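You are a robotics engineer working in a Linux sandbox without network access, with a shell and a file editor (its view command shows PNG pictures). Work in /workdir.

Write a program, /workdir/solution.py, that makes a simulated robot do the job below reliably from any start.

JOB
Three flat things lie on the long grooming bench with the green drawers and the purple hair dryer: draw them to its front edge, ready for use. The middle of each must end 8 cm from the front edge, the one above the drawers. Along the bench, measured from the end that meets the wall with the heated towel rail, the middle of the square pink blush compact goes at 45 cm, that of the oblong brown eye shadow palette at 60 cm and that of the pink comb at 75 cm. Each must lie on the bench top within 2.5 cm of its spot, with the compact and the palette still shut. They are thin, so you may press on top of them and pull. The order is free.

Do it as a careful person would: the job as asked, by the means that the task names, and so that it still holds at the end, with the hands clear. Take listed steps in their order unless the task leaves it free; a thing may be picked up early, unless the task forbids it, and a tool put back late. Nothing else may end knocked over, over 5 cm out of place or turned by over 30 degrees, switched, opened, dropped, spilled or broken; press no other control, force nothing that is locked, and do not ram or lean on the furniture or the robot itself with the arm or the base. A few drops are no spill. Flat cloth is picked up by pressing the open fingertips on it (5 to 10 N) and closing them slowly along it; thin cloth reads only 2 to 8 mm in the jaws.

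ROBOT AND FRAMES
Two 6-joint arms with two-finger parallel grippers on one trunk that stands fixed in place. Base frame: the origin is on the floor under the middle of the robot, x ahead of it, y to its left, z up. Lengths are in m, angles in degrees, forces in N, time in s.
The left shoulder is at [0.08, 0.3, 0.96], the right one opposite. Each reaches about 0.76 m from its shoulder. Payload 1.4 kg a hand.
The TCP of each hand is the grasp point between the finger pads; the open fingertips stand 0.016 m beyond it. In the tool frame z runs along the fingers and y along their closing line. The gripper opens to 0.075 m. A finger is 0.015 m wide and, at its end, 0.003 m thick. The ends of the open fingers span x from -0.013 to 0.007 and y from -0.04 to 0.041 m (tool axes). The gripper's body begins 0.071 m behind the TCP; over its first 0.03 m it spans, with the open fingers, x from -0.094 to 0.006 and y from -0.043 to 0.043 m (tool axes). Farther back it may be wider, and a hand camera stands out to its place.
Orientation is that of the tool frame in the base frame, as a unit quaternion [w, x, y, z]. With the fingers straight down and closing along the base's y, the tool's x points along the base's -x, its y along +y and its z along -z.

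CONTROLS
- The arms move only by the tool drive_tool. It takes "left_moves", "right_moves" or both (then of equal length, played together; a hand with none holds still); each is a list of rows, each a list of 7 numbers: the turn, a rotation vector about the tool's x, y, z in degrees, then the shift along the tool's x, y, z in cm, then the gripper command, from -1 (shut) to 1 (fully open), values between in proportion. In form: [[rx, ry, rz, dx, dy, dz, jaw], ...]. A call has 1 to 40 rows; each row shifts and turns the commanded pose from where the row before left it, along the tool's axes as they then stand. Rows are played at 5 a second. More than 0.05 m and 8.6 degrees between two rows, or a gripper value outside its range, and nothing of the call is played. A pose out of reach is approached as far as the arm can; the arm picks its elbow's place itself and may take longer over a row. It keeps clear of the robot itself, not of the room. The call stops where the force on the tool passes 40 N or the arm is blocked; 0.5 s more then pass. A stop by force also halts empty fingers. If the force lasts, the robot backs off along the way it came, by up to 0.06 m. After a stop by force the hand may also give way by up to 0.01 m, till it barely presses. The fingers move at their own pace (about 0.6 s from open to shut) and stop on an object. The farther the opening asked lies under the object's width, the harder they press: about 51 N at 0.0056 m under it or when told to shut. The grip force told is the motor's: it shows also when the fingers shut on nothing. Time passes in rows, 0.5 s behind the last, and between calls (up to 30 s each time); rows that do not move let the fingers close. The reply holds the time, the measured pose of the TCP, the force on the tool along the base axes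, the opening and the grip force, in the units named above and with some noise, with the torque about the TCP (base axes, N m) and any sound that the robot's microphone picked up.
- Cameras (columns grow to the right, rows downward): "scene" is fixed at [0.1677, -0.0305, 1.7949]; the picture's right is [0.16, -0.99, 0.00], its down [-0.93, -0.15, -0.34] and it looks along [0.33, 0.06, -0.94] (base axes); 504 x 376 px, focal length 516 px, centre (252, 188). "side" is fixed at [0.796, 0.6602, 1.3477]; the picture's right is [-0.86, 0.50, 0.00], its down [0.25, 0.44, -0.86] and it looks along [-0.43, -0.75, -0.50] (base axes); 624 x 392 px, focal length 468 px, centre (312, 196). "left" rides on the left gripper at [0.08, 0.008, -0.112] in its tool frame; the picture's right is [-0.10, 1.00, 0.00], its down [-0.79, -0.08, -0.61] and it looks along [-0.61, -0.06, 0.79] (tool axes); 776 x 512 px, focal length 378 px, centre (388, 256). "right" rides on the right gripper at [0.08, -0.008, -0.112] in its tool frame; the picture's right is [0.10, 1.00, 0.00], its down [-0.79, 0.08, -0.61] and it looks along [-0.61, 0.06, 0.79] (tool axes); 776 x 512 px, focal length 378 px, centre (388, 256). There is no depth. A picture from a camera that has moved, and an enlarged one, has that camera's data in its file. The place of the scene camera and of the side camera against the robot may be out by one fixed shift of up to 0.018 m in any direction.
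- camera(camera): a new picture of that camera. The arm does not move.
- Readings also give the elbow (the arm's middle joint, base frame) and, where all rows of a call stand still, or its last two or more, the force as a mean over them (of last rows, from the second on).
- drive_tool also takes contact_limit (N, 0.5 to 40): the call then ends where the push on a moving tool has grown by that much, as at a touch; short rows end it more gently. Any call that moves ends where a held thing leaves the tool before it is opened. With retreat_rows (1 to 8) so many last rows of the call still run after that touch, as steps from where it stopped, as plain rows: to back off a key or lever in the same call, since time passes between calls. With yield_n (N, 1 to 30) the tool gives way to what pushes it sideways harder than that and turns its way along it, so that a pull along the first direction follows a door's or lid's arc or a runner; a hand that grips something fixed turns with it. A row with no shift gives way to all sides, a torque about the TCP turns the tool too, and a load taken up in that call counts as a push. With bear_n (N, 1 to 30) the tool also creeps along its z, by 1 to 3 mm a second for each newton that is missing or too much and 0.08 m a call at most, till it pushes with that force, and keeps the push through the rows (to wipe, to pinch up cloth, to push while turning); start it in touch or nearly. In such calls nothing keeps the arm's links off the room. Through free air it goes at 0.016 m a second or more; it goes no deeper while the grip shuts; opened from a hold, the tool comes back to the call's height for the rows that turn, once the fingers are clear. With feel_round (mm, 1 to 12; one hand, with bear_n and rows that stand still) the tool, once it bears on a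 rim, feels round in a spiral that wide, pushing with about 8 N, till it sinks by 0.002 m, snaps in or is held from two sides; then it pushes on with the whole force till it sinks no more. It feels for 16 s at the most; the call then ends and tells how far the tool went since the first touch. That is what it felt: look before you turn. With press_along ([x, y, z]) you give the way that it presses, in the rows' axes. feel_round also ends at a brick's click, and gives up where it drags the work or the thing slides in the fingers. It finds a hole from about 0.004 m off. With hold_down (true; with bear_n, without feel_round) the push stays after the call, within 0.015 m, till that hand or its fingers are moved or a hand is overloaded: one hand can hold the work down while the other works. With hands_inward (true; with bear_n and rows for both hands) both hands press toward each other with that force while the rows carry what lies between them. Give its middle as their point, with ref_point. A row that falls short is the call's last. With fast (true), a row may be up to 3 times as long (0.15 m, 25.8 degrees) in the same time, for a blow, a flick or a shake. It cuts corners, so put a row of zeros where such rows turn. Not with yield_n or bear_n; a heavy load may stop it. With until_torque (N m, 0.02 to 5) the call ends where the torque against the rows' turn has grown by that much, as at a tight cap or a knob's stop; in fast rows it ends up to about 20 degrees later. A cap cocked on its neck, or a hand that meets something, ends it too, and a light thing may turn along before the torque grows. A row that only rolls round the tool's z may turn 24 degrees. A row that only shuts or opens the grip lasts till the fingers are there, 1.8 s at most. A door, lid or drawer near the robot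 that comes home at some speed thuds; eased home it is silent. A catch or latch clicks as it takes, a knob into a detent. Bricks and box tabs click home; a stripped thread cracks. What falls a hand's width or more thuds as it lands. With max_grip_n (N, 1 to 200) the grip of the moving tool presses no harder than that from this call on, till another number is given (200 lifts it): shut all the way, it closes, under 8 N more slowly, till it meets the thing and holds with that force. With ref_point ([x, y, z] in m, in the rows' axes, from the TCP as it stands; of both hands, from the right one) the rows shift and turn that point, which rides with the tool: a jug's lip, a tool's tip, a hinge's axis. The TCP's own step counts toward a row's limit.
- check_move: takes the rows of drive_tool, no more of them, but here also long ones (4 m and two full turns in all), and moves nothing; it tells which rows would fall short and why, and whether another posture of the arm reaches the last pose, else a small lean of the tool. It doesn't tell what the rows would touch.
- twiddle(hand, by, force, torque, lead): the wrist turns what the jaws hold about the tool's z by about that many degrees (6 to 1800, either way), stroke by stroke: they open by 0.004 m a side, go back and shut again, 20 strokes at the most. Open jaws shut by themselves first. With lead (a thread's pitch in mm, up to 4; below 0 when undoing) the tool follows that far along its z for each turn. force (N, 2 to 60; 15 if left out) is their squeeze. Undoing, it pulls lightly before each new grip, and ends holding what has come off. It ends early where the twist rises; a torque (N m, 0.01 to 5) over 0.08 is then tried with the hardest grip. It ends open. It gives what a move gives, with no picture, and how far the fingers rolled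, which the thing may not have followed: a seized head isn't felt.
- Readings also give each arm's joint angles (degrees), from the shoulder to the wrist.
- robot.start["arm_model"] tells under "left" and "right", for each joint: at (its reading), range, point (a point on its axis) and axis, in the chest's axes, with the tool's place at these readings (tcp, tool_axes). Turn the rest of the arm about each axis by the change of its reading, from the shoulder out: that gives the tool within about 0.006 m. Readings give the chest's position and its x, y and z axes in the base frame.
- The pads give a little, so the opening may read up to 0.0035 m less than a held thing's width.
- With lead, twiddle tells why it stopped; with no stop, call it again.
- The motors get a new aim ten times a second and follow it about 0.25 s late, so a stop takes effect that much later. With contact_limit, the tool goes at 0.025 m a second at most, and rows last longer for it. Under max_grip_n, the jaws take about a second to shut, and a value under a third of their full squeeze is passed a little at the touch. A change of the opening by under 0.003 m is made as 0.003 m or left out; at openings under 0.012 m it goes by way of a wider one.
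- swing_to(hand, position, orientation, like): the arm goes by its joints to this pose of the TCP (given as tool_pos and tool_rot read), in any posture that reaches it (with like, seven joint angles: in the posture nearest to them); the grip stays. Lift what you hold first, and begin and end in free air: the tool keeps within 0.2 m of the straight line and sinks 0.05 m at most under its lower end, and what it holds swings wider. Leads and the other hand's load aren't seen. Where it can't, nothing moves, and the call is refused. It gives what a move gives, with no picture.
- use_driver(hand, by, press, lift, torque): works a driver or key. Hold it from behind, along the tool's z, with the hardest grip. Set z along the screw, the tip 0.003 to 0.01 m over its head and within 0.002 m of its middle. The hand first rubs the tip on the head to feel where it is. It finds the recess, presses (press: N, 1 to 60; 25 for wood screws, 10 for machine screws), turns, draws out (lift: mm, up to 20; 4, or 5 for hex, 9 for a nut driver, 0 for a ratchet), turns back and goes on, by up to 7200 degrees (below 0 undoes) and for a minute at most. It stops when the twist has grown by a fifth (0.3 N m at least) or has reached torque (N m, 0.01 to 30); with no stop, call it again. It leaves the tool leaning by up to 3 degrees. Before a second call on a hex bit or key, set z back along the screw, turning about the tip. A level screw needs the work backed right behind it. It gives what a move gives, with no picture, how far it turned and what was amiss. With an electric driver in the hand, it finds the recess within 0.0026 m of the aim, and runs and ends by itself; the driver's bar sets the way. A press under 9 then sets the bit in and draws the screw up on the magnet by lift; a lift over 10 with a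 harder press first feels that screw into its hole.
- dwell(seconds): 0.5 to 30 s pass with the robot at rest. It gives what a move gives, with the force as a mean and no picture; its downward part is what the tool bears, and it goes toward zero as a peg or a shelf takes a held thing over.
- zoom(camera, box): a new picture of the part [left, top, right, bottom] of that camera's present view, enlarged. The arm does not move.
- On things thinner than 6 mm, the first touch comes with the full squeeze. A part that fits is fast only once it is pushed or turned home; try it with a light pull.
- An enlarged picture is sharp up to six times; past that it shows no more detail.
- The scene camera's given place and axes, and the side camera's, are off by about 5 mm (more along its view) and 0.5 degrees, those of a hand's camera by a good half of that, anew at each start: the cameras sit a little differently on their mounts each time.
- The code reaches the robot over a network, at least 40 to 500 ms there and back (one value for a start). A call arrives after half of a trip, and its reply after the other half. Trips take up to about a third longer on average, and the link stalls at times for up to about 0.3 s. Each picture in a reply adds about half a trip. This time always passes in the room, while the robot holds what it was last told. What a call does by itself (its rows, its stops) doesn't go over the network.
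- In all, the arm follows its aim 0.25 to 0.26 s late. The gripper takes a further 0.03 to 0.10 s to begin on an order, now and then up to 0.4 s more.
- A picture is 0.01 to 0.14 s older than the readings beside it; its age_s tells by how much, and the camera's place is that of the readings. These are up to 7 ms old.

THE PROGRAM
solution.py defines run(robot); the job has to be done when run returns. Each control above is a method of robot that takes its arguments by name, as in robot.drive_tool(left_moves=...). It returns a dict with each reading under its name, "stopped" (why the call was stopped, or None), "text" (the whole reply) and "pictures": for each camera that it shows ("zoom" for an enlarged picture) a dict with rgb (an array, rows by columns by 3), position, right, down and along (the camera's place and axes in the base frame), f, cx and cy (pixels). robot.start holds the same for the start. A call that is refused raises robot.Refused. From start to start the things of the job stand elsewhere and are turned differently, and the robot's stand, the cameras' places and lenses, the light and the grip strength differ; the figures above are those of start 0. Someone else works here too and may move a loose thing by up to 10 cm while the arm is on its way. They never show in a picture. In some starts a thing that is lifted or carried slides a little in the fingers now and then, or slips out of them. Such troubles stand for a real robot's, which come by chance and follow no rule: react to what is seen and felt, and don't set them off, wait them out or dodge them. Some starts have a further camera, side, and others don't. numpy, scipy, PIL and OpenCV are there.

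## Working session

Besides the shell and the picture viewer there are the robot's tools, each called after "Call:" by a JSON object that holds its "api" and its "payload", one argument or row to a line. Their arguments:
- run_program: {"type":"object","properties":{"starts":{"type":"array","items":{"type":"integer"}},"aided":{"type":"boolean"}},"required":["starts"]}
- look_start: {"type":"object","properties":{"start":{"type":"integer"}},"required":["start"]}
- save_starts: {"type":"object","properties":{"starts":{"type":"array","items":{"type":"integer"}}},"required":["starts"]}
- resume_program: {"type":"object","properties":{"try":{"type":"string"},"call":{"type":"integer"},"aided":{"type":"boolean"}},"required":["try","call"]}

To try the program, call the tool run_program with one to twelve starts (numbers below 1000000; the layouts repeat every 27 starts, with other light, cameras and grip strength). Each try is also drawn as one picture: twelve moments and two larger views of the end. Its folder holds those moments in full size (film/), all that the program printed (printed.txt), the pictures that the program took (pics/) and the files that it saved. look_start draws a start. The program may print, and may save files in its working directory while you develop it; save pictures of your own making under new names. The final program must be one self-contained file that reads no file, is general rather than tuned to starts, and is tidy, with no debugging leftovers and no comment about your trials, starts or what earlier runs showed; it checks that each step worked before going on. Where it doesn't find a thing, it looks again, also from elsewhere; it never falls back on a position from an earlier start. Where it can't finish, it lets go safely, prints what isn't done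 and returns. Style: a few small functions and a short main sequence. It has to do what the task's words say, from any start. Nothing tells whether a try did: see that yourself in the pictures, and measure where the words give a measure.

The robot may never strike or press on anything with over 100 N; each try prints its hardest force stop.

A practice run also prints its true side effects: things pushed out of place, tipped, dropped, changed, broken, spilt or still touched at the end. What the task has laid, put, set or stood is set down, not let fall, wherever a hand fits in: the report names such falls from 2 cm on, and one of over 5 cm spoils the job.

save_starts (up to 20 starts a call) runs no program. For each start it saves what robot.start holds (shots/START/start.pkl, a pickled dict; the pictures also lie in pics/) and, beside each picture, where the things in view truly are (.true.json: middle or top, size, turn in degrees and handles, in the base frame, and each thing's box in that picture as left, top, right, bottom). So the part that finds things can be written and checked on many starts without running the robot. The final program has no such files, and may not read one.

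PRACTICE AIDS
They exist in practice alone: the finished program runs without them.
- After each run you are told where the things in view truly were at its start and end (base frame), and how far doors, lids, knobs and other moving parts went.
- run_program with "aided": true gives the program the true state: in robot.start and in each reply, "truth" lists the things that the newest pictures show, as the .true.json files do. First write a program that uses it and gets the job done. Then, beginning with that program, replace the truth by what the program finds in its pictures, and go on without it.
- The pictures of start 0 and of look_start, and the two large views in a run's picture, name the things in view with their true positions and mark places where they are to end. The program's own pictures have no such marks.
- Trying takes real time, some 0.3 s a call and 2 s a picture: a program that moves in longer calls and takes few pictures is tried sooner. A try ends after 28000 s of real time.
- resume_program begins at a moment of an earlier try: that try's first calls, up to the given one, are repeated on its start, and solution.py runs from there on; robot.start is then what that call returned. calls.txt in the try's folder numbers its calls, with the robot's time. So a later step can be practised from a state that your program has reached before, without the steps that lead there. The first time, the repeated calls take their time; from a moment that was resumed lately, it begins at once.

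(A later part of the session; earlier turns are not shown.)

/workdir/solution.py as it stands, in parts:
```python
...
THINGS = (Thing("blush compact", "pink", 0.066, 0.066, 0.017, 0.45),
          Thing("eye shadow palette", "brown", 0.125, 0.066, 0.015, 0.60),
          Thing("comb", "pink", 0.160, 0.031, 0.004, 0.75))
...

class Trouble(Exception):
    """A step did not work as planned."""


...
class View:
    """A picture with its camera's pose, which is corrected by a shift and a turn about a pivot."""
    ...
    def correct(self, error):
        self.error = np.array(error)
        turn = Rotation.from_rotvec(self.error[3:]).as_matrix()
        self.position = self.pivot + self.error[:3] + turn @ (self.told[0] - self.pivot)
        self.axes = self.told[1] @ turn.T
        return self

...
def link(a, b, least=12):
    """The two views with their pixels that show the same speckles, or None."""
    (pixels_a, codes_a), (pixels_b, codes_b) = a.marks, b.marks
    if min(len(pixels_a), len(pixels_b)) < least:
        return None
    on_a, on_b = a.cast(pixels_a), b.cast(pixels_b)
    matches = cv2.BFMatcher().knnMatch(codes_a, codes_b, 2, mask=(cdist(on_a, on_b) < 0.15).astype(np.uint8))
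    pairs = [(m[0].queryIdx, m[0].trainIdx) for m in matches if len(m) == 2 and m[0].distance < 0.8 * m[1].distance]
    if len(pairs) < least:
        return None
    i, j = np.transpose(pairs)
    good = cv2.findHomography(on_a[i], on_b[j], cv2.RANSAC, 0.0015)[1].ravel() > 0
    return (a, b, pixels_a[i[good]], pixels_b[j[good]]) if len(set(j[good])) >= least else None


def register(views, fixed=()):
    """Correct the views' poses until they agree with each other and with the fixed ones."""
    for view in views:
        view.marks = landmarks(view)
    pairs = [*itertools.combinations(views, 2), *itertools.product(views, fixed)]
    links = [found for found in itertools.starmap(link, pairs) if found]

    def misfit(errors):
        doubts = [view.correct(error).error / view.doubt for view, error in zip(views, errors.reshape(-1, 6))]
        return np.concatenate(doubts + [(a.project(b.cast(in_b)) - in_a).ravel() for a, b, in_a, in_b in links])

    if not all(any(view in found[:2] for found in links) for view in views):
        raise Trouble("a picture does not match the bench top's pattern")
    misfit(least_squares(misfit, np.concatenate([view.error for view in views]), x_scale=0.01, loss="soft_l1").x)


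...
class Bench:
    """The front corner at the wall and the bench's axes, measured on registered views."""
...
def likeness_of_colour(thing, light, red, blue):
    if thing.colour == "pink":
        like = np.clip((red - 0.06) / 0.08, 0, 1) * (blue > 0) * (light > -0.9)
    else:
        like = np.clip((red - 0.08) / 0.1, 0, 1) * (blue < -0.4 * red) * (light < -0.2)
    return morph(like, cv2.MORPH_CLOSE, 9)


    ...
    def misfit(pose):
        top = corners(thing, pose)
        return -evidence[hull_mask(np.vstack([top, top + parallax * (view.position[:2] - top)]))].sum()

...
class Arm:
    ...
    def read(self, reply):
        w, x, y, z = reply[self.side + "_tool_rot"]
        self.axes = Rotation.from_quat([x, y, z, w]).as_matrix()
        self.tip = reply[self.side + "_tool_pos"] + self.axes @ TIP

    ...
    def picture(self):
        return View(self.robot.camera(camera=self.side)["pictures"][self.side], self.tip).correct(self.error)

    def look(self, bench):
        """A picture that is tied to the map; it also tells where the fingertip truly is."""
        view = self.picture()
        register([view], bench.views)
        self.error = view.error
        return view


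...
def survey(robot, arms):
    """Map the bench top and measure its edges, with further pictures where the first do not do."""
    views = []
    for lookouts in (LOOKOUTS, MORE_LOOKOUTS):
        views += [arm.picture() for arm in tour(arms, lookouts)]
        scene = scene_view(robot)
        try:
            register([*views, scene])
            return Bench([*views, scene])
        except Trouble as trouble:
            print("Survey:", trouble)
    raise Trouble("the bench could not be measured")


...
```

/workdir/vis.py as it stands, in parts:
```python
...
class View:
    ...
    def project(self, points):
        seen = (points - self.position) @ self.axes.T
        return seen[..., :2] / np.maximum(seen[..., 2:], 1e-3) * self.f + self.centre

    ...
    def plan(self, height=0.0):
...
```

View /workdir/runs/010_start0/film.png

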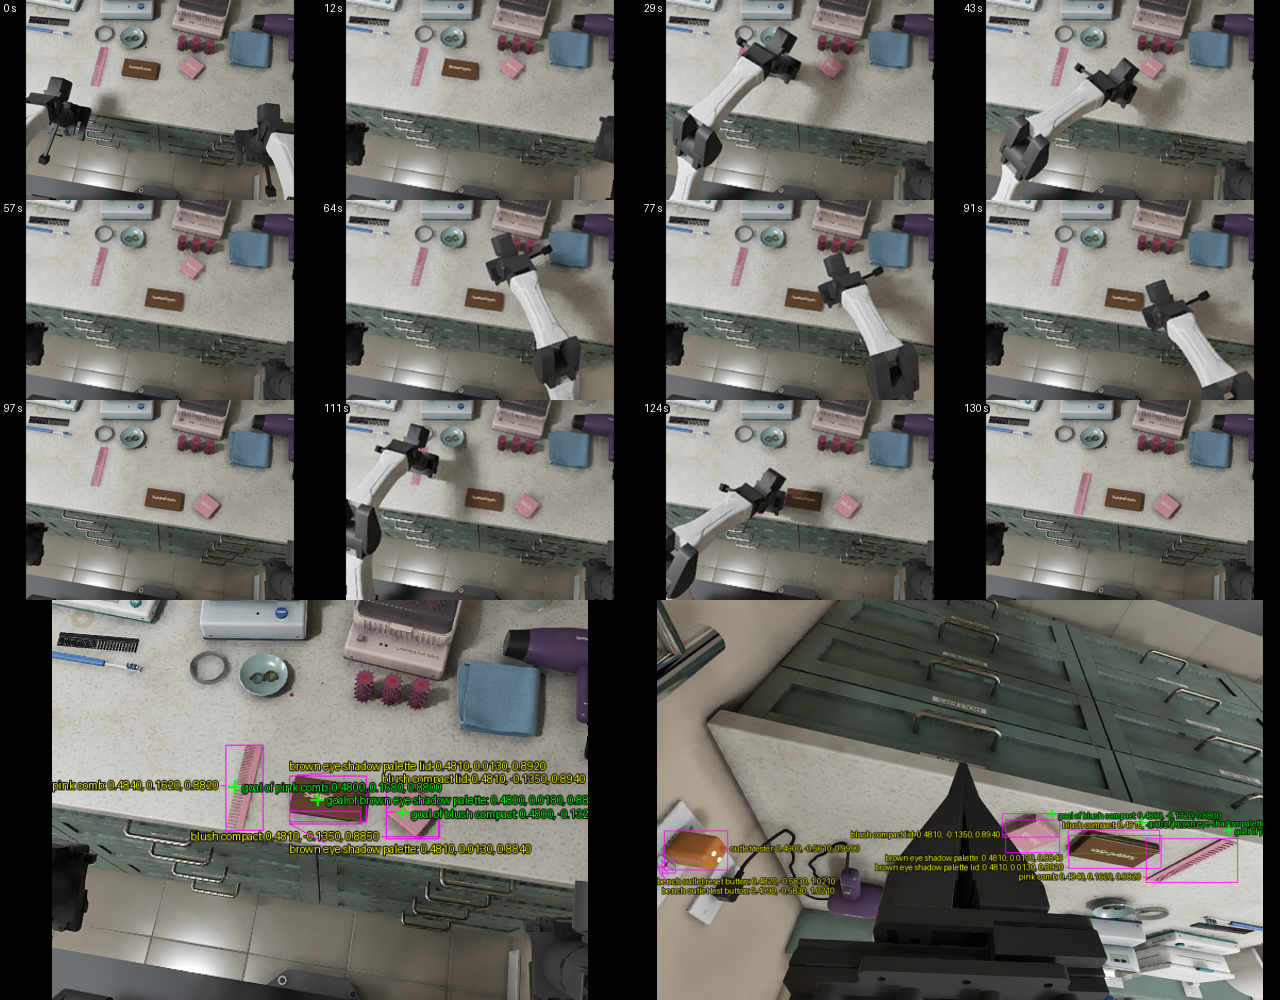

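```bash
cd /workdir && cp solution.py draft1.py; cat runs/010_start0/printed.txt; ls runs/010_start0 runs/010_start0/pics
```

```text
      left t=1 tip [303. 298. 966.] lag [-2. -1. -4.] lean 1 1 F [-2.1, -0.5, -3.6] q4 100.3 False
      right t=3 tip [ 309. -300.  964.] lag [-1. -1. -4.] lean 1 1 F [-1.8, 1.0, -2.8] q4 100.2 False
      left t=4 tip [ 291.  299. 1083.] lag [ 1. -1. -2.] lean 22 22 F [-0.2, -0.1, -3.9] q4 89.9 False
      left t=6 tip [ 328.  181. 1084.] lag [-2.  1. -1.] lean 22 21 F [-4.3, 3.3, -6.4] q4 77.9 False
      left t=8 tip [ 224.  300. 1042.] lag [ 4. -0.  2.] lean 15 16 F [1.8, -1.7, 2.6] q4 105.9 False
      right t=10 tip [ 330. -180. 1083.] lag [-0.  0. -2.] lean 22 22 F [-4.2, -3.6, -6.0] q4 78.6 False
      right t=12 tip [ 322. -311. 1085.] lag [ 2. -1.  0.] lean 22 22 F [0.0, 0.6, -0.5] q4 84.4 False
      right t=13 tip [ 396. -320. 1064.] lag [-4. -0. -1.] lean 20 19 F [-2.6, 0.4, -1.9] q4 74.8 False
      right t=16 tip [ 223. -299. 1042.] lag [3. 1. 2.] lean 15 16 F [1.4, -1.2, 0.9] q4 105.9 False
    corner [ 0.4048 -0.5803] [-0.0027  1.    ]
      locate blush compact 0.98
      locate eye shadow palette 0.96
      locate comb 1.0
Drawing the eye shadow palette with the left hand.
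    routes {'blush compact': (np.float64(0.007), [[0.484, -0.13]]), 'eye shadow palette': (np.float64(0.0), [[0.483, 0.02]]), 'comb': (np.float64(0.358), [[0.483, 0.221], [0.483, 0.17]])}
      left t=28 tip [551. 123. 990.] lag [0. 2. 5.] lean 20 21 F [2.7, -0.8, 3.2] q4 47.1 False
      left t=30 tip [580. 122. 941.] lag [-1.  0.  6.] lean 20 21 F [-10.1, 2.6, -2.8] q4 47.9 False
      locate eye shadow palette 0.85
    sight eye shadow palette [585. 121.] 90 miss 144 tip [583. 115. 947.] err [ 3. -7.  6.] [-1.9 -3.7 -2.1]
      left t=32 tip [582. 121. 914.] lag [ 0. -1.  5.] lean 16 21 F [-7.7, 2.5, -1.8] q4 47.4 False
      locate eye shadow palette 0.77
    sight eye shadow palette [585. 121.] 90 miss 144 tip [582. 122. 912.] err [ 4. -6.  4.] [-2.  -3.7 -2.1]
      left t=34 tip [581. 123. 902.] lag [ 0. -1.  4.] lean 15 20 F [-13.3, 5.6, -2.9] q4 47.5 False
      left t=37 tip [586. 122. 892.] lag [ 5. -3. -6.] lean 15 21 F [0.7, -0.3, 4.7] q4 51.7 True
      locate eye shadow palette 0.71
    sight eye shadow palette [589. 120.] 90 miss 145 tip [586. 122. 892.] err [ 4. -6.  4.] [-2.  -3.7 -2. ]
      left t=39 tip [576. 104. 892.] lag [20.  4. -6.] lean 13 22 F [-3.9, 3.9, 1.6] q4 53.9 True
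      left t=41 tip [554.  80. 892.] lag [26.  2. -6.] lean 12 22 F [2.6, 0.9, 4.8] q4 59.8 True
      left t=43 tip [527.  59. 893.] lag [28. -1. -5.] lean 12 23 F [7.3, -2.9, 5.3] q4 67.1 True
      left t=44 tip [521.  57. 893.] lag [28. -3. -6.] lean 12 23 F [2.6, 0.6, 3.9] q4 69.3 True
      locate eye shadow palette 0.71
    sight eye shadow palette [525.  56.] 90 miss 55 tip [522.  56. 893.] err [ 5. -7.  4.] [-2.4 -3.4 -1.7]
      left t=47 tip [497.  34. 893.] lag [29. -2. -5.] lean 12 23 F [4.7, -1.2, 5.5] q4 72.5 True
      left t=48 tip [480.  19. 894.] lag [30. -2. -4.] lean 12 23 F [4.5, -0.9, 6.7] q4 73.8 True
      locate eye shadow palette 0.7
    sight eye shadow palette [482.  17.] 90 miss 3 tip [479.  17. 892.] err [  4. -10.   3.] [-2.6 -3.  -1.6]
      left t=51 tip [480.  18. 896.] lag [1. 2. 4.] lean 19 22 F [-3.6, 3.1, -1.8] q4 72.7 False
      left t=52 tip [480.  18. 929.] lag [ 1.  2. -3.] lean 19 22 F [-2.5, 2.9, -3.3] q4 64.7 False
      left t=53 tip [460.  17. 990.] lag [ 1. -0. -3.] lean 19 22 F [0.7, 0.2, -2.7] q4 53.1 False
      left t=57 tip [ 227.  290. 1051.] lag [ 3. -1.  8.] lean 15 19 F [-1.6, -2.0, -0.4] q4 103.9 False
      locate blush compact 0.98
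      locate eye shadow palette 0.98
      locate comb 1.0
Drawing the blush compact with the right hand.
    routes {'blush compact': (np.float64(0.008), [[0.543, -0.113], [0.484, -0.13]]), 'comb': (np.float64(0.042), [[0.483, 0.17]])}
      right t=62 tip [577. -69. 991.] lag [-0. -1.  4.] lean 29 30 F [-9.7, -5.5, -5.5] q4 48.7 False
      right t=64 tip [604. -69. 940.] lag [-3. -1.  3.] lean 30 29 F [-13.8, -5.2, -2.7] q4 47.6 False
      locate blush compact 0.87
    sight blush compact [621. -64.] 149 miss 153 tip [611. -58. 936.] err [ 7. 11. -4.] [-5.3 -0.1  7. ]
      right t=66 tip [610. -67. 920.] lag [-1.  2.  5.] lean 26 25 F [-7.9, -2.7, -1.7] q4 48.4 False
      locate blush compact 0.8
    sight blush compact [621. -63.] 149 miss 153 tip [610. -67. 920.] err [ 7. 11. -4.] [-5.   0.   7.2]
      right t=68 tip [608. -69. 906.] lag [1. 2. 7.] lean 24 23 F [2.8, 0.9, 1.0] q4 47.2 False
      right t=71 tip [613. -67. 895.] lag [ 5.  4. -4.] lean 24 24 F [5.4, 2.9, 4.7] q4 50.6 True
      locate blush compact 0.66
    sight blush compact [626. -62.] 149 miss 157 tip [613. -68. 895.] err [ 7. 10. -4.] [-4.9  0.   7.2]
      right t=74 tip [596. -79. 894.] lag [18. 11. -5.] lean 17 20 F [-3.8, -0.4, 1.2] q4 52.3 True
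      right t=76 tip [571. -97. 893.] lag [23. 11. -6.] lean 12 17 F [-1.5, -0.4, 3.2] q4 60.5 True
      right t=77 tip [ 541. -113.  893.] lag [24. 11. -6.] lean 12 17 F [4.6, 2.6, 5.4] q4 75.7 True
      right t=78 tip [ 538. -115.  893.] lag [26. 11. -7.] lean 12 18 F [5.0, 2.4, 5.1] q4 77.9 True
      locate blush compact 0.67
    sight blush compact [ 553. -109.] 149 miss 72 tip [ 540. -115.  895.] err [ 8. 10. -2.] [-4.1  0.   7.6]
      right t=81 tip [ 531. -119.  895.] lag [26. 11. -6.] lean 12 18 F [4.7, 3.4, 5.7] q4 81.5 True
      locate blush compact 0.68
    sight blush compact [ 543. -114.] 150 miss 62 tip [ 530. -119.  895.] err [ 8. 10. -2.] [-4.1 -0.   7.6]
      right t=84 tip [ 498. -131.  895.] lag [28.  9. -7.] lean 12 18 F [8.1, 2.8, 6.0] q4 93.0 True
      right t=85 tip [ 473. -136.  895.] lag [30.  8. -7.] lean 12 18 F [6.1, 1.3, 5.7] q4 100.9 True
      locate blush compact 0.66
    sight blush compact [ 487. -134.] 149 miss 5 tip [ 474. -139.  895.] err [ 9.  6. -2.] [-4.2 -0.2  7.3]
      right t=87 tip [ 471. -138.  895.] lag [31.  5. -7.] lean 12 18 F [6.2, 2.7, 5.7] q4 101.4 True
      right t=88 tip [ 469. -137.  895.] lag [30.  3. -7.] lean 12 18 F [0.9, -2.0, 4.1] q4 101.4 True
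      locate blush compact 0.66
    sight blush compact [ 483. -133.] 149 miss 3 tip [ 469. -138.  895.] err [ 9.  6. -2.] [-4.3 -0.1  7.2]
      right t=91 tip [ 469. -139.  898.] lag [-0. -1.  3.] lean 19 18 F [3.9, 2.2, -0.3] q4 100.8 False
      right t=92 tip [ 468. -139.  933.] lag [-1. -1. -2.] lean 19 17 F [2.0, 0.5, -1.4] q4 93.7 False
      right t=93 tip [ 449. -138.  990.] lag [-0.  0.  2.] lean 19 17 F [-0.9, -1.3, -2.7] q4 85.9 False
      right t=97 tip [ 232. -295. 1047.] lag [ 2. -1.  9.] lean 15 16 F [-0.4, 0.5, 0.6] q4 103.7 False
      locate blush compact 0.98
      locate eye shadow palette 0.98
      locate comb 0.99
Drawing the comb with the left hand.
    routes {'comb': (np.float64(0.041), [[0.483, 0.17]])}
      left t=102 tip [543. 272. 984.] lag [-3. -1. 10.] lean 12 16 F [-10.4, 2.0, -4.6] q4 50.9 False
      left t=103 tip [573. 272. 934.] lag [-3. -0. 10.] lean 12 15 F [-6.4, 0.5, -1.5] q4 49.5 False
      locate comb 1.0
    sight comb [576. 273.] 0 miss 139 tip [574. 282. 934.] err [ 5. -0.  3.] [-1.4 -4.3 -2. ]
      left t=106 tip [580. 275. 910.] lag [ 0.  2. 15.] lean 12 17 F [0.3, -0.3, 2.8] q4 55.4 False
      locate comb 0.98
    sight comb [576. 273.] 0 miss 139 tip [581. 278. 910.] err [6. 2. 4.] [-1.4 -4.3 -1.8]
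      left t=108 tip [577. 272. 886.] lag [ 1.  1. 10.] lean 12 17 F [4.8, -0.4, 2.4] q4 61.4 False
      left t=111 tip [582. 273. 881.] lag [6. 1. 4.] lean 12 18 F [4.3, -1.4, 5.1] q4 63.5 True
      locate comb 0.92
    sight comb [580. 274.] 0 miss 143 tip [582. 273. 881.] err [6. 2. 4.] [-1.3 -4.2 -1.8]
      left t=114 tip [570. 253. 881.] lag [18.  7.  4.] lean 12 20 F [6.6, -0.7, 2.6] q4 72.3 True
      left t=115 tip [548. 228. 881.] lag [22.  6.  4.] lean 12 22 F [5.9, -0.7, 4.9] q4 80.1 True
      left t=117 tip [525. 207. 880.] lag [26.  5.  4.] lean 12 23 F [3.2, 1.5, 4.6] q4 87.5 True
      left t=118 tip [522. 205. 881.] lag [28.  3.  4.] lean 12 23 F [6.8, -0.2, 5.1] q4 88.9 True
      locate comb 0.94
    sight comb [526. 206.] 0 miss 57 tip [523. 201. 882.] err [ 7. -1.  5.] [-1.6 -4.  -1.7]
      left t=120 tip [498. 179. 882.] lag [30.  4.  4.] lean 12 23 F [4.9, -0.5, 5.6] q4 94.1 True
      left t=122 tip [480. 163. 883.] lag [30.  2.  4.] lean 12 23 F [5.3, -0.3, 5.5] q4 97.1 True
      locate comb 0.94
    sight comb [485. 168.] 0 miss 3 tip [479. 161. 882.] err [ 6. -4.  4.] [-2.  -3.7 -1.6]
      left t=124 tip [478. 163. 883.] lag [-1.  2.  1.] lean 19 23 F [-3.1, 1.7, -1.8] q4 96.8 False
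      left t=126 tip [477. 163. 920.] lag [-2.  2. -1.] lean 19 22 F [4.3, -1.9, -1.5] q4 90.2 False
      left t=127 tip [460. 162. 994.] lag [1. 1. 0.] lean 19 22 F [4.2, -1.9, -0.7] q4 79.1 False
      left t=130 tip [ 228.  295. 1053.] lag [ 2. -0.  9.] lean 15 19 F [0.7, -1.3, 2.4] q4 103.8 False
      locate blush compact 0.98
      locate eye shadow palette 0.98
      locate comb 1.0
Done: the blush compact lies 0.1 cm from its spot.
Done: the eye shadow palette lies 0.4 cm from its spot.
Done: the comb lies 0.4 cm from its spot.
runs/010_start0:
calls.txt
film
film.png
pics
printed.txt
solution.py

runs/010_start0/pics:
000_left.json
000_left.png
000_right.json
000_right.png
000_scene.json
000_scene.png
000_side.json
000_side.png
004_left.json
004_left.png
007_left.json
007_left.png
010_right.json
010_right.png
013_right.json
013_right.png
015_right.json
015_right.png
017_zoom.json
017_zoom.png
018_zoom.json
018_zoom.png
019_zoom.json
019_zoom.png
020_zoom.json
020_zoom.png
021_scene.json
021_scene.png
025_left.json
025_left.png
027_left.json
027_left.png
031_left.json
031_left.png
037_left.json
037_left.png
041_left.json
041_left.png
047_scene.json
047_scene.png
051_right.json
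051_right.png
053_right.json
053_right.png
057_right.json
057_right.png
063_right.json
063_right.png
065_right.json
065_right.png
069_right.json
069_right.png
072_right.json
072_right.png
079_scene.json
079_scene.png
083_left.json
083_left.png
085_left.json
085_left.png
089_left.json
089_left.png
095_left.json
095_left.png
098_left.json
098_left.png
104_scene.json
104_scene.png
```

```bash
cd /workdir && python3 - <<'E'
s=open('solution.py').read()
s=s.replace('''class Trouble(Exception):''','''def dev(*a):  # DEV
    print(*a, file=open("log.txt", "a"))  # DEV
class Trouble(Exception):''')
import re
s="\n".join(l.replace("print(","dev(",1) if l.endswith("# DEV") and "open(" not in l else l for l in s.split("\n"))

s=s.replace('''    good = cv2.findHomography(on_a[i], on_b[j], cv2.RANSAC, 0.0015)[1].ravel() > 0
    return (a, b, pixels_a[i[good]], pixels_b[j[good]]) if len(set(j[good])) >= least else None
''','''    warp, good = cv2.findHomography(on_a[i], on_b[j], cv2.RANSAC, 0.0015)
    if warp is None:
        return None
    i, j = i[good.ravel() > 0], j[good.ravel() > 0]
    return (a, b, pixels_a[i], pixels_b[j]) if len(set(j)) >= least else None
''')
s=s.replace('''    """Correct the views' poses until they agree with each other and with the fixed ones."""''','''    """Correct the views' poses until they agree with each other and the fixed ones; give those that match."""''')
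s=s.replace('''    links = [found for found in itertools.starmap(link, pairs) if found]

''','''    links = [found for found in itertools.starmap(link, pairs) if found]
    views = [view for view in views if any(view in found[:2] for found in links)]

''')
s=s.replace('''    if not all(any(view in found[:2] for found in links) for view in views):
        raise Trouble("a picture does not match the bench top's pattern")
    misfit(least_squares(misfit, np.concatenate([view.error for view in views]), x_scale=0.01, loss="soft_l1").x)
''','''    if views:
        errors = np.concatenate([view.error for view in views])
        misfit(least_squares(misfit, errors, x_scale=0.01, loss="soft_l1").x)
    dev("      links", [len(l[2]) for l in links])  # DEV
    return views
''')
s=s.replace('''        view = self.picture()
        register([view], bench.views)
        self.error = view.error
        return view
''','''        view = self.picture()
        register([view], bench.views)
        self.error = view.error
        return view
''')
s=s.replace('''        try:
            register([*views, scene])
            return Bench([*views, scene])
''','''        try:
            return Bench(register([*views, scene]))
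''')
open('solution.py','w').write(s)
E
grep -n "DEV" solution.py | cut -c1-120
```

```text
45:def dev(*a):  # DEV
46:    print(*a, file=open("log.txt", "a"))  # DEV
153:    dev("      links", [len(l[2]) for l in links])  # DEV
268:    dev("      locate", thing.name, round(score, 2))  # DEV
337:        dev("     ", self.side, f"t={reply['t']:.0f}", "tip", (self.on_map() * 1000).round(), "lag", ((self.tip - ai
431:    dev("    sight", thing.name, (pose[:2] * 1000).round(), round(np.degrees(pose[2])), "miss", round(1000 * bench.m
492:    dev("    routes", {t.name: (round(c, 3), np.round(r, 3).tolist()) for t, (c, r) in routes.items()})  # DEV
515:    dev("    corner", bench.corner.round(4), bench.along.round(4))  # DEV
```

Call:
{"api": "run_program", "payload": {
  "starts": [3,6,14,20]
}}

```text
start 3: the program ran to its end; ended at 316 s after 176 calls; force stops 0; side effects: none; picture: runs/011_start3/film.png
truly, at the start (base frame, m): blush compact middle [0.589, -0.181, 0.885], turned 101.0 degrees; brown eye shadow palette middle [0.607, 0.044, 0.884], turned -90.0 degrees; pink comb middle [0.541, 0.27, 0.882], turned -180.0 degrees; blush compact lid middle [0.589, -0.181, 0.894], turned to -0.0 degrees (shut 0.0, open 125.0); clips drawer middle [0.595, -0.281, 0.752], slid to 0.0 (shut 0.0, open 0.39); combs drawer middle [0.595, 0.328, 0.752], slid to 0.0 (shut 0.0, open 0.39); outlet tester middle [0.49, -0.561, 0.999], turned -180.0 degrees; brown eye shadow palette lid middle [0.607, 0.044, 0.892], turned to -0.0 degrees (shut 0.0, open 125.0); silver bangle middle [0.71, 0.28, 0.885], turned 180.0 degrees; silver ring with a purple stone middle [0.701, 0.184, 0.887], turned -170.0 degrees; rollers drawer middle [0.594, -0.281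, 0.589], slid to 0.0 (shut 0.0, open 0.39); jewelry drawer middle [0.594, 0.328, 0.589], slid to 0.0 (shut 0.0, open 0.39); blue washcloth middle [0.726, -0.266, 0.892], its own corners [[0.796, -0.201, 0.883], [0.787, -0.195, 0.888], [0.781, -0.189, 0.894], [0.794, -0.211, 0.899]], 28% lying open; ring dish middle [0.705, 0.17, 0.89], turned -180.0 degrees; gold ring with a red stone middle [0.709, 0.156, 0.887], turned -10.0 degrees; hair dryer plug middle [0.62, -0.571, 0.992], turned -180.0 degrees
truly, at the end (base frame, m): blush compact middle [0.517, -0.152, 0.885], turned 101.0 degrees; brown eye shadow palette middle [0.482, 0.016, 0.884], turned -89.0 degrees; pink comb middle [0.541, 0.27, 0.882], turned -180.0 degrees; blush compact lid middle [0.517, -0.152, 0.894], turned to -0.0 degrees (shut 0.0, open 125.0); outlet tester middle [0.49, -0.561, 0.999], turned -180.0 degrees; bench outlet reset button middle [0.482, -0.583, 1.021], slid to -0.0 (shut 0.0, open 0.003); bench outlet test button middle [0.499, -0.583, 1.021], slid to -0.0 (shut 0.0, open 0.003); brown eye shadow palette lid middle [0.482, 0.016, 0.892], turned to -0.0 degrees (shut 0.0, open 125.0)
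truly, parts that move: blush compact lid turns from 0 (shut) to 125 (open) degrees: -0 at the start, -0 to -0 on the way, -0 at the end; clips drawer slides from 0 (shut) to 390 (open) mm: 0 at the start, 0 to 0 on the way, 0 at the end; combs drawer slides from 0 (shut) to 390 (open) mm: 0 at the start, 0 to 0 on the way, 0 at the end; brown eye shadow palette lid turns from 0 (shut) to 125 (open) degrees: -0 at the start, -0 to -0 on the way, -0 at the end; rollers drawer slides from 0 (shut) to 390 (open) mm: 0 at the start, 0 to 0 on the way, 0 at the end; jewelry drawer slides from 0 (shut) to 390 (open) mm: 0 at the start, 0 to 0 on the way, 0 at the end; hair dryer switch slides from 0 (shut) to 22 (open) mm: 0 at the start, 0 to 0 on the way, 0 at the end; bench outlet reset button slides from 0 (shut) to 3 (open) mm: -0 at the start, -0 to -0 on the way, -0 at the end
Drawing the blush compact with the right hand.
Letting go: the blush compact is not under the hand
Drawing the blush compact with the right hand.
Letting go: the blush compact is not under the hand
Drawing the blush compact with the right hand.
Letting go: the blush compact is not under the hand
Drawing the blush compact with the right hand.
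Letting go: the blush compact is not under the hand
Drawing the blush compact with the right hand.
Letting go: the blush compact is not under the hand
Drawing the eye shadow palette with the left hand.
Letting go: the eye shadow palette has moved
Drawing the blush compact with the right hand.
Letting go: the blush compact is not under the hand
Drawing the eye shadow palette with the left hand.
Drawing the blush compact with the right hand.
Letting go: the blush compact is not under the hand
Drawing the blush compact with the right hand.
Letting go: the blush compact is not under the hand
Drawing the blush compact with the right hand.
Letting go: the blush compact is not under the hand
Drawing the blush compact with the right hand.
Letting go: the blush compact is not under the hand
NOT DONE: the blush compact lies 4.0 cm from its spot.
Done: the eye shadow palette lies 0.1 cm from its spot.
NOT DONE: the comb lies 12.0 cm from its spot.

start 6: the program ran to its end; ended at 156 s after 102 calls; force stops 0; side effects: none; picture: runs/011_start6/film.png
truly, at the start (base frame, m): blush compact middle [0.609, -0.044, 0.885], turned 7.0 degrees; brown eye shadow palette middle [0.6, 0.119, 0.884], turned -90.0 degrees; pink comb middle [0.552, 0.263, 0.882], turned -180.0 degrees; clips drawer middle [0.595, -0.281, 0.752], slid to 0.0 (shut 0.0, open 0.39); combs drawer middle [0.595, 0.328, 0.752], slid to 0.0 (shut 0.0, open 0.39); outlet tester middle [0.49, -0.561, 0.999], turned -180.0 degrees; brown eye shadow palette lid middle [0.6, 0.119, 0.892], turned to -0.0 degrees (shut 0.0, open 125.0); bench outlet test button middle [0.499, -0.583, 1.021], slid to -0.0 (shut 0.0, open 0.003); blush compact lid middle [0.609, -0.044, 0.894], turned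 to -0.0 degrees (shut 0.0, open 125.0); silver bangle middle [0.71, 0.28, 0.885], turned 180.0 degrees; silver ring with a purple stone middle [0.701, 0.184, 0.887], turned -170.0 degrees; rollers drawer middle [0.594, -0.281, 0.589], slid to 0.0 (shut 0.0, open 0.39); jewelry drawer middle [0.594, 0.328, 0.589], slid to 0.0 (shut 0.0, open 0.39); ring dish middle [0.705, 0.17, 0.89], turned -180.0 degrees; blue washcloth middle [0.726, -0.266, 0.892], its own corners [[0.796, -0.201, 0.883], [0.787, -0.195, 0.888], [0.781, -0.189, 0.894], [0.794, -0.211, 0.899]], 28% lying open; gold ring with a red stone middle [0.709, 0.156, 0.887], turned -10.0 degrees
truly, at the end (base frame, m): blush compact middle [0.483, -0.129, 0.885], turned 7.0 degrees; grooming bench top [0.7, 0.632, 0.88], turned -180.0 degrees; brown eye shadow palette middle [0.486, 0.023, 0.884], turned -91.0 degrees; pink comb middle [0.484, 0.173, 0.882], turned -180.0 degrees; blush compact lid middle [0.483, -0.129, 0.894], turned to -0.0 degrees (shut 0.0, open 125.0); outlet tester middle [0.49, -0.561, 0.999], turned -180.0 degrees; bench outlet reset button middle [0.482, -0.583, 1.021], slid to -0.0 (shut 0.0, open 0.003); bench outlet test button middle [0.499, -0.583, 1.021], slid to -0.0 (shut 0.0, open 0.003); brown eye shadow palette lid middle [0.486, 0.023, 0.892], turned to -0.0 degrees (shut 0.0, open 125.0)
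truly, parts that move: clips drawer slides from 0 (shut) to 390 (open) mm: 0 at the start, 0 to 0 on the way, 0 at the end; combs drawer slides from 0 (shut) to 390 (open) mm: 0 at the start, 0 to 0 on the way, 0 at the end; brown eye shadow palette lid turns from 0 (shut) to 125 (open) degrees: -0 at the start, -0 to -0 on the way, -0 at the end; bench outlet test button slides from 0 (shut) to 3 (open) mm: -0 at the start, -0 to -0 on the way, -0 at the end; blush compact lid turns from 0 (shut) to 125 (open) degrees: -0 at the start, -0 to -0 on the way, -0 at the end; rollers drawer slides from 0 (shut) to 390 (open) mm: 0 at the start, 0 to 0 on the way, 0 at the end; jewelry drawer slides from 0 (shut) to 390 (open) mm: 0 at the start, 0 to 0 on the way, 0 at the end; hair dryer switch slides from 0 (shut) to 22 (open) mm: 0 at the start, 0 to 0 on the way, 0 at the end
Drawing the blush compact with the right hand.
Drawing the eye shadow palette with the left hand.
Drawing the comb with the left hand.
Done: the blush compact lies 0.1 cm from its spot.
Done: the eye shadow palette lies 0.4 cm from its spot.
Done: the comb lies 0.3 cm from its spot.

start 14: the program ran to its end; ended at 316 s after 183 calls; force stops 0; side effects: none; picture: runs/011_start14/film.png
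truly, at the start (base frame, m): blush compact middle [0.516, -0.226, 0.885], turned 85.0 degrees; brown eye shadow palette middle [0.536, -0.005, 0.884], turned -90.0 degrees; pink comb middle [0.514, 0.225, 0.882], turned -180.0 degrees; blush compact lid middle [0.516, -0.226, 0.894], turned to -0.0 degrees (shut 0.0, open 125.0); combs drawer middle [0.545, 0.228, 0.752], slid to 0.0 (shut 0.0, open 0.39); clips drawer middle [0.545, -0.381, 0.752], slid to 0.0 (shut 0.0, open 0.39); blue toothbrush middle [0.64, 0.399, 0.887], turned -92.0 degrees; hot roller middle [0.65, -0.22, 0.91], turned -180.0 degrees; hot roller middle [0.65, -0.17, 0.91], turned -180.0 degrees; silver bangle middle [0.66, 0.18, 0.885], turned 180.0 degrees; blue washcloth middle [0.676, -0.366, 0.892], its own corners [[0.746, -0.301, 0.883], [0.737, -0.295, 0.888], [0.731, -0.289, 0.894], [0.744, -0.311, 0.899]], 28% lying open; brown eye shadow palette lid middle [0.536, -0.005, 0.892], turned to -0.0 degrees (shut 0.0, open 125.0); jewelry drawer middle [0.544, 0.228, 0.589], slid to 0.0 (shut 0.0, open 0.39); rollers drawer middle [0.544, -0.381, 0.589], slid to 0.0 (shut 0.0, open 0.39); hot roller middle [0.65, -0.12, 0.91], turned -180.0 degrees; black comb middle [0.685, 0.41, 0.882], turned -87.0 degrees
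truly, at the end (base frame, m): blush compact middle [0.537, -0.227, 0.885], turned 84.0 degrees; grooming bench top [0.65, 0.532, 0.88], turned -180.0 degrees; brown eye shadow palette middle [0.434, -0.073, 0.884], turned -90.0 degrees; pink comb middle [0.514, 0.225, 0.882], turned -180.0 degrees; brown eye shadow palette lid middle [0.434, -0.073, 0.892], turned to -0.0 degrees (shut 0.0, open 125.0); blush compact lid middle [0.537, -0.227, 0.894], turned to -0.0 degrees (shut 0.0, open 125.0); outlet tester middle [0.44, -0.661, 0.999], turned -180.0 degrees
truly, parts that move: blush compact lid turns from 0 (shut) to 125 (open) degrees: -0 at the start, -0 to -0 on the way, -0 at the end; combs drawer slides from 0 (shut) to 390 (open) mm: 0 at the start, 0 to 0 on the way, 0 at the end; clips drawer slides from 0 (shut) to 390 (open) mm: 0 at the start, 0 to 0 on the way, 0 at the end; brown eye shadow palette lid turns from 0 (shut) to 125 (open) degrees: -0 at the start, -0 to -0 on the way, -0 at the end; jewelry drawer slides from 0 (shut) to 390 (open) mm: 0 at the start, 0 to 0 on the way, 0 at the end; rollers drawer slides from 0 (shut) to 390 (open) mm: 0 at the start, 0 to 0 on the way, 0 at the end; hair dryer switch slides from 0 (shut) to 22 (open) mm: 0 at the start, 0 to 0 on the way, 0 at the end; bench outlet test button slides from 0 (shut) to 3 (open) mm: -0 at the start, -0 to -0 on the way, -0 at the end
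Drawing the eye shadow palette with the right hand.
Drawing the blush compact with the right hand.
Letting go: the blush compact is not under the hand
Drawing the blush compact with the right hand.
Letting go: the blush compact is not under the hand
Drawing the blush compact with the right hand.
Letting go: the blush compact is not under the hand
Drawing the blush compact with the right hand.
Letting go: the blush compact is not under the hand
Drawing the blush compact with the right hand.
Letting go: the blush compact is not under the hand
Drawing the blush compact with the right hand.
Letting go: the blush compact is not under the hand
Drawing the blush compact with the right hand.
Letting go: the blush compact is not under the hand
Drawing the blush compact with the right hand.
Letting go: the blush compact is not under the hand
Drawing the blush compact with the right hand.
Letting go: the blush compact is not under the hand
Drawing the blush compact with the right hand.
Letting go: the blush compact is not under the hand
Drawing the blush compact with the right hand.
Letting go: the blush compact is not under the hand
NOT DONE: the blush compact lies 10.4 cm from its spot.
Done: the eye shadow palette lies 0.3 cm from its spot.
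NOT DONE: the comb lies 17.1 cm from its spot.

start 20: the program ran to its end; ended at 289 s after 179 calls; force stops 0; side effects: none; picture: runs/011_start20/film.png
truly, at the start (base frame, m): blush compact middle [0.542, -0.243, 0.885], turned 89.0 degrees; brown eye shadow palette middle [0.555, 0.011, 0.884], turned -90.0 degrees; pink comb middle [0.519, 0.213, 0.882], turned -180.0 degrees; blush compact lid middle [0.542, -0.243, 0.894], turned to -0.0 degrees (shut 0.0, open 125.0); combs drawer middle [0.545, 0.228, 0.752], slid to 0.0 (shut 0.0, open 0.39); clips drawer middle [0.545, -0.381, 0.752], slid to 0.0 (shut 0.0, open 0.39); blue toothbrush middle [0.64, 0.399, 0.887], turned -92.0 degrees; hot roller middle [0.65, -0.22, 0.91], turned -180.0 degrees; hot roller middle [0.65, -0.17, 0.91], turned -180.0 degrees; blue washcloth middle [0.676, -0.366, 0.892], its own corners [[0.746, -0.301, 0.883], [0.737, -0.295, 0.888], [0.731, -0.289, 0.894], [0.744, -0.311, 0.899]], 28% lying open; silver bangle middle [0.66, 0.18, 0.885], turned 180.0 degrees; brown eye shadow palette lid middle [0.555, 0.011, 0.892], turned to -0.0 degrees (shut 0.0, open 125.0); jewelry drawer middle [0.544, 0.228, 0.589], slid to 0.0 (shut 0.0, open 0.39); rollers drawer middle [0.544, -0.381, 0.589], slid to 0.0 (shut 0.0, open 0.39); hot roller middle [0.65, -0.12, 0.91], turned -180.0 degrees; outlet tester middle [0.44, -0.661, 0.999], turned -180.0 degrees
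truly, at the end (base frame, m): blush compact middle [0.544, -0.244, 0.885], turned 89.0 degrees; brown eye shadow palette middle [0.432, -0.075, 0.884], turned -90.0 degrees; pink comb middle [0.431, 0.074, 0.882], turned 179.0 degrees; brown eye shadow palette lid middle [0.432, -0.075, 0.892], turned to -0.0 degrees (shut 0.0, open 125.0); blush compact lid middle [0.544, -0.244, 0.894], turned to -0.0 degrees (shut 0.0, open 125.0); outlet tester middle [0.44, -0.661, 0.999], turned -180.0 degrees
truly, parts that move: blush compact lid turns from 0 (shut) to 125 (open) degrees: -0 at the start, -0 to -0 on the way, -0 at the end; combs drawer slides from 0 (shut) to 390 (open) mm: 0 at the start, 0 to 0 on the way, 0 at the end; clips drawer slides from 0 (shut) to 390 (open) mm: 0 at the start, 0 to 0 on the way, 0 at the end; brown eye shadow palette lid turns from 0 (shut) to 125 (open) degrees: -0 at the start, -0 to -0 on the way, -0 at the end; jewelry drawer slides from 0 (shut) to 390 (open) mm: 0 at the start, 0 to 0 on the way, 0 at the end; rollers drawer slides from 0 (shut) to 390 (open) mm: 0 at the start, 0 to 0 on the way, 0 at the end; hair dryer switch slides from 0 (shut) to 22 (open) mm: 0 at the start, 0 to 0 on the way, 0 at the end; bench outlet test button slides from 0 (shut) to 3 (open) mm: -0 at the start, -0 to -0 on the way, -0 at the end
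Drawing the blush compact with the right hand.
Letting go: the blush compact is not under the hand
Drawing the blush compact with the right hand.
Letting go: the blush compact is not under the hand
Drawing the blush compact with the right hand.
Letting go: the blush compact is not under the hand
Drawing the blush compact with the right hand.
Letting go: the blush compact is not under the hand
Drawing the blush compact with the right hand.
Letting go: the blush compact is not under the hand
Drawing the eye shadow palette with the left hand.
Drawing the blush compact with the right hand.
Letting go: the blush compact is not under the hand
Drawing the comb with the left hand.
Drawing the blush compact with the right hand.
Letting go: the blush compact is not under the hand
Drawing the blush compact with the right hand.
Letting go: the blush compact is not under the hand
Drawing the blush compact with the right hand.
Letting go: the blush compact is not under the hand
Drawing the blush compact with the right hand.
Letting go: the blush compact is not under the hand
NOT DONE: the blush compact lies 11.5 cm from its spot.
Done: the eye shadow palette lies 0.0 cm from its spot.
Done: the comb lies 0.1 cm from its spot.
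```

```bash
cd /workdir && for s in 3 14 20; do echo == $s; grep -E "locate blush|sight blush|corner" runs/011_start$s/log.txt | head -14; done; ls runs/011_start20/pics | grep png | head -20 | tr '\n' ' '; cat m3.py
```

```text
== 3
    corner [ 0.404 -0.586] [0. 1.]
      locate blush compact 0.99
      locate blush compact 0.85
    sight blush compact [ 592. -184.] 101 miss 118 tip [ 588. -189.  935.] err [-1. -6. -6.] [-1.8  2.8 -0.7]
      locate blush compact 0.74
    sight blush compact [ 592. -185.] 101 miss 119 tip [ 593. -188.  917.] err [-1. -8. -7.] [-1.8  2.8 -0.9]
      locate blush compact 0.4
      locate blush compact 0.99
      locate blush compact 0.83
    sight blush compact [ 593. -184.] 101 miss 119 tip [ 589. -181.  934.] err [-1. -6. -7.] [-1.8  2.8 -0.7]
      locate blush compact 0.76
    sight blush compact [ 593. -185.] 101 miss 119 tip [ 595. -183.  920.] err [-1. -6. -7.] [-1.8  2.8 -0.8]
      locate blush compact 0.44
      locate blush compact 0.98
== 14
    corner [ 0.3542 -0.6787] [0.0027 1.    ]
      locate blush compact 0.99
      locate blush compact 0.99
      locate blush compact 0.88
    sight blush compact [ 519. -229.] 175 miss 84 tip [ 516. -223.  950.] err [ 1. -1. -1.] [ 1.2 -0.   0.1]
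      locate blush compact 0.75
    sight blush compact [ 519. -229.] 175 miss 84 tip [ 520. -230.  919.] err [ 1. -1. -1.] [ 1.1 -0.1  0.1]
      locate blush compact 0.32
      locate blush compact 0.99
      locate blush compact 0.91
    sight blush compact [ 521. -229.] 175 miss 85 tip [ 520. -226.  948.] err [ 1. -1. -1.] [ 1.2 -0.   0.1]
      locate blush compact 0.74
    sight blush compact [ 521. -229.] 175 miss 85 tip [ 521. -230.  918.] err [ 1. -1. -1.] [ 1.1 -0.1  0.1]
      locate blush compact 0.33
== 20
    corner [ 0.3532 -0.6767] [0.0029 1.    ]
      locate blush compact 0.96
      locate blush compact 0.8
    sight blush compact [ 545. -247.] 179 miss 113 tip [ 547. -243.  939.] err [ 2. -0. -3.] [-2.2  2.3  1.9]
      locate blush compact 0.41
      locate blush compact 0.95
      locate blush compact 0.82
    sight blush compact [ 546. -246.] 179 miss 113 tip [ 544. -245.  941.] err [ 2. -0. -3.] [-2.2  2.3  1.9]
      locate blush compact 0.59
    sight blush compact [ 545. -246.] 89 miss 113 tip [ 546. -246.  915.] err [ 2. -0. -3.] [-2.2  2.3  1.9]
      locate blush compact 0.35
      locate blush compact 0.95
      locate blush compact 0.8
    sight blush compact [ 546. -246.] 89 miss 113 tip [ 543. -245.  940.] err [ 2. -0. -3.] [-2.2  2.3  1.9]
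000_left.png 000_right.png 000_scene.png 000_side.png 004_left.png 007_left.png 010_right.png 013_right.png 015_right.png 017_zoom.png 018_zoom.png 019_zoom.png 020_zoom.png 021_scene.png 025_right.png 027_right.png 032_scene.png 036_right.png 038_right.png 042_right.png import pickle,sys,numpy as np,cv2
log=pickle.load(open(sys.argv[1],'rb'))
ims=[cv2.resize(v['rgb'][:,:,::-1],(466,307),interpolation=cv2.INTER_AREA) for k,v in log.items() if k!='truth' and not k.startswith('zoom')]
n=3
while len(ims)%n: ims.append(ims[0]*0)
cv2.imwrite('view/a.png',np.vstack([np.hstack(ims[i:i+n]) for i in range(0,len(ims),n)]))
```

```bash
cd /workdir && cat > mp.py <<'E'
import sys,cv2,numpy as np
ims=[cv2.resize(cv2.imread(p),(582,384),interpolation=cv2.INTER_AREA) for p in sys.argv[1:]]
n=2 if len(ims)<=4 else 3
if n==3: ims=[cv2.resize(i,(466,307),interpolation=cv2.INTER_AREA) for i in ims]
while len(ims)%n: ims.append(ims[0]*0)
cv2.imwrite('view/a.png',np.vstack([np.hstack(ims[i:i+n]) for i in range(0,len(ims),n)]))
E
ls runs/011_start14/pics | grep png | sed -n 10,30p | tr '\n' ' '; python3 mp.py runs/011_start20/pics/{025,027,042}_right.png runs/010_start0/pics/057_right.png
```

```text
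017_zoom.png 018_zoom.png 019_zoom.png 021_zoom.png 022_scene.png 026_right.png 028_right.png 032_right.png 038_right.png 042_right.png 049_scene.png 053_right.png 055_right.png 059_right.png 065_scene.png 069_right.png 071_right.png 075_right.png 082_scene.png 086_right.png 088_right.png 
```

View /workdir/view/a.png

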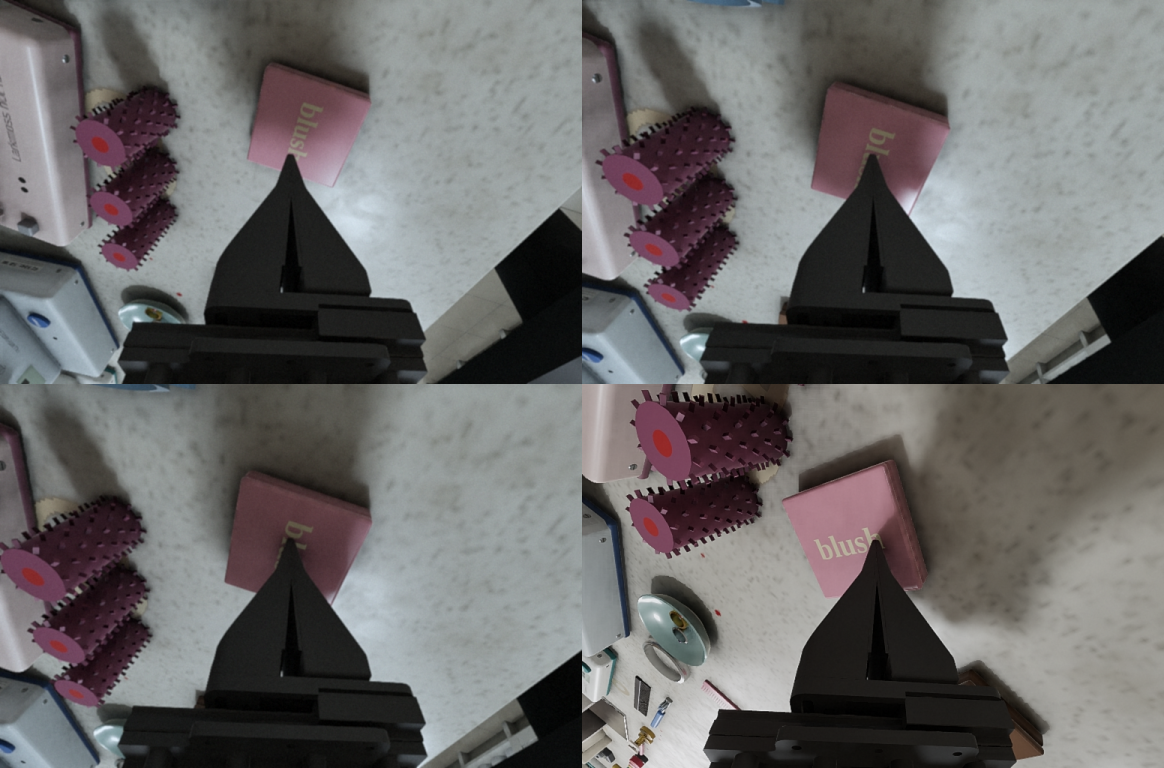

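```bash
cd /workdir && cat runs/011_start20/pics/042_right.json; echo; cat runs/011_start20/pics/017_zoom.json; echo; head -30 runs/011_start20/calls.txt | cut -c1-200
```

```text
{"position": [0.5336, -0.3316, 1.0259], "right": [-0.9564, -0.206, -0.207], "down": [-0.2896, 0.7609, 0.5806], "along": [0.038, 0.6153, -0.7874], "f": 377.9, "cx": 388.0, "cy": 256.0, "age_s": 0.031}
{"position": [0.363, -0.2239, 1.7759], "right": [0.993, -0.1177, 0.0], "down": [-0.1143, -0.9641, -0.2397], "along": [0.0282, 0.238, -0.9709], "f": 1033.1, "cx": 504.0, "cy": 376.0, "age_s": 0.076}
1 1.4 s drive_tool
2 2.8 s drive_tool
3 4.3 s drive_tool
4 4.5 s camera
5 6.1 s drive_tool
6 6.2 s camera
7 8.1 s drive_tool
8 9.9 s drive_tool
9 10.0 s camera
10 11.7 s drive_tool
11 11.8 s camera
12 13.3 s drive_tool
13 13.4 s camera
14 15.5 s drive_tool
15 15.6 s zoom
16 15.8 s zoom
17 15.9 s zoom
18 16.1 s zoom
19 23.2 s camera
20 27.6 s drive_tool
21 29.0 s drive_tool
22 29.1 s camera
23 31.3 s drive_tool
24 31.4 s camera
25 33.6 s drive_tool
26 34.6 s drive_tool
27 38.0 s drive_tool
28 38.1 s camera
29 42.6 s drive_tool
30 44.0 s drive_tool
```

```bash
cd /workdir && cat > rep.py <<'E'
"""offline replay: registered views of a run -> RUN/views.pkl"""
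import sys,glob,json,pickle,os,numpy as np,cv2
import solution as S
S.dev=lambda *a:None
CAM={'left':(np.array([0.08,0.008,-0.112]),np.array([[-0.10,1,0],[-0.79,-0.08,-0.61],[-0.61,-0.06,0.79]])),
     'right':(np.array([0.08,-0.008,-0.112]),np.array([[0.10,1,0],[-0.79,0.08,-0.61],[-0.61,0.06,0.79]]))}
def pic(p):
    d=json.load(open(p[:-4]+'.json')); d['rgb']=cv2.imread(p)[:,:,::-1].copy(); return d
def hand(p):
    d=pic(p); side='left' if 'left' in p else 'right'
    A=np.array([d[k] for k in('right','down','along')]); R=A.T@CAM[side][1]
    return S.View(d,np.array(d['position'])+R@(S.TIP-CAM[side][0]))
def load(run):
    if os.path.exists(run+'/views.pkl'): return pickle.load(open(run+'/views.pkl','rb'))
    ps=[p for p in sorted(glob.glob(run+'/pics/*.png')) if not os.path.basename(p).startswith('000')]
    zi=[i for i,p in enumerate(ps) if 'zoom' in p][-4:]
    z=[pic(ps[i]) for i in zi]
    scene=S.View(dict(z[0],rgb=np.vstack([np.hstack([z[0]['rgb'],z[1]['rgb']]),np.hstack([z[2]['rgb'],z[3]['rgb']])])))
    bench=S.Bench(S.register([hand(p) for p in ps[:zi[0]] if 'zoom' not in p]+[scene]))
    out=[]
    for p in ps[zi[-1]+1:]:
        if 'scene' in p: v=S.View(pic(p)).correct(scene.error)
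        else:
            v=hand(p); S.register([v],bench.views)
        v.marks=None
        out.append((os.path.basename(p),v))
    pickle.dump((bench,out),open(run+'/views.pkl','wb'))
    return bench,out
if __name__=='__main__':
    for r in sys.argv[1:]: b,o=load(r); print(r,b.corner,len(o))
E
nproc; for r in runs/010_start0 runs/011_start*; do python3 rep.py $r & done; wait
```

```text
2
runs/010_start0 [ 0.40482215 -0.58026786] 21
runs/011_start6 [ 0.40340111 -0.57966667] 26
runs/011_start20 [ 0.35315127 -0.67670834] 52
runs/011_start14 [ 0.35421768 -0.67873214] 51
runs/011_start3 [ 0.40440878 -0.58614286] 51
```

```bash
cd /workdir && cat > pv.py <<'E'
import sys,numpy as np,cv2,rep,solution as S
S.dev=lambda *a:None
rows=[]
for a in sys.argv[2:]:
    run,name=a.split(':'); b,o=rep.load('runs/'+run); v=[v for n,v in o if n.startswith(name)][0]
    th=S.THINGS[int(sys.argv[1])]
    pl=v.plan(th.height); c=((v.pivot[:2]-S.ORIGIN)/S.CELL).astype(int)
    sl=np.s_[max(c[0]-130,0):max(c[0]-130,0)+260,c[1]-130:c[1]+130]
    rgb=cv2.remap(v.rgb,(v.project(S.GRID,th.height)-0.5).astype(np.float32),None,cv2.INTER_LINEAR)[sl][:,:,::-1]
    g=lambda x:cv2.cvtColor(np.clip(x*255,0,255).astype(np.uint8),cv2.COLOR_GRAY2BGR)
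    cm=lambda x:cv2.applyColorMap(np.clip(x*255,0,255).astype(np.uint8),cv2.COLORMAP_TURBO)
    rows.append(np.hstack([rgb,cm((pl[0][sl]+2.5)/2.5),cm(pl[1][sl]+0.1),cm(pl[2][sl]+0.5),g(S.likeness_of_colour(th,*pl)[sl])]))
    p=(c[0]+5,c[1]-20); print(a,[round(float(x[p]),2) for x in pl])
cv2.imwrite('view/a.png',np.vstack(rows))
E
python3 pv.py 0 011_start20:042 011_start14:059 010_start0:057 011_start6:0$(ls runs/011_start6/pics | grep right.png | sed -n 7p | cut -c2-3)
```

```text
011_start20:042 [-1.05, 0.4, 0.01]
011_start14:059 [-0.97, 0.39, -0.02]
010_start0:057 [-1.74, 0.24, -0.1]
011_start6:038 [-0.84, 0.4, 0.05]
```

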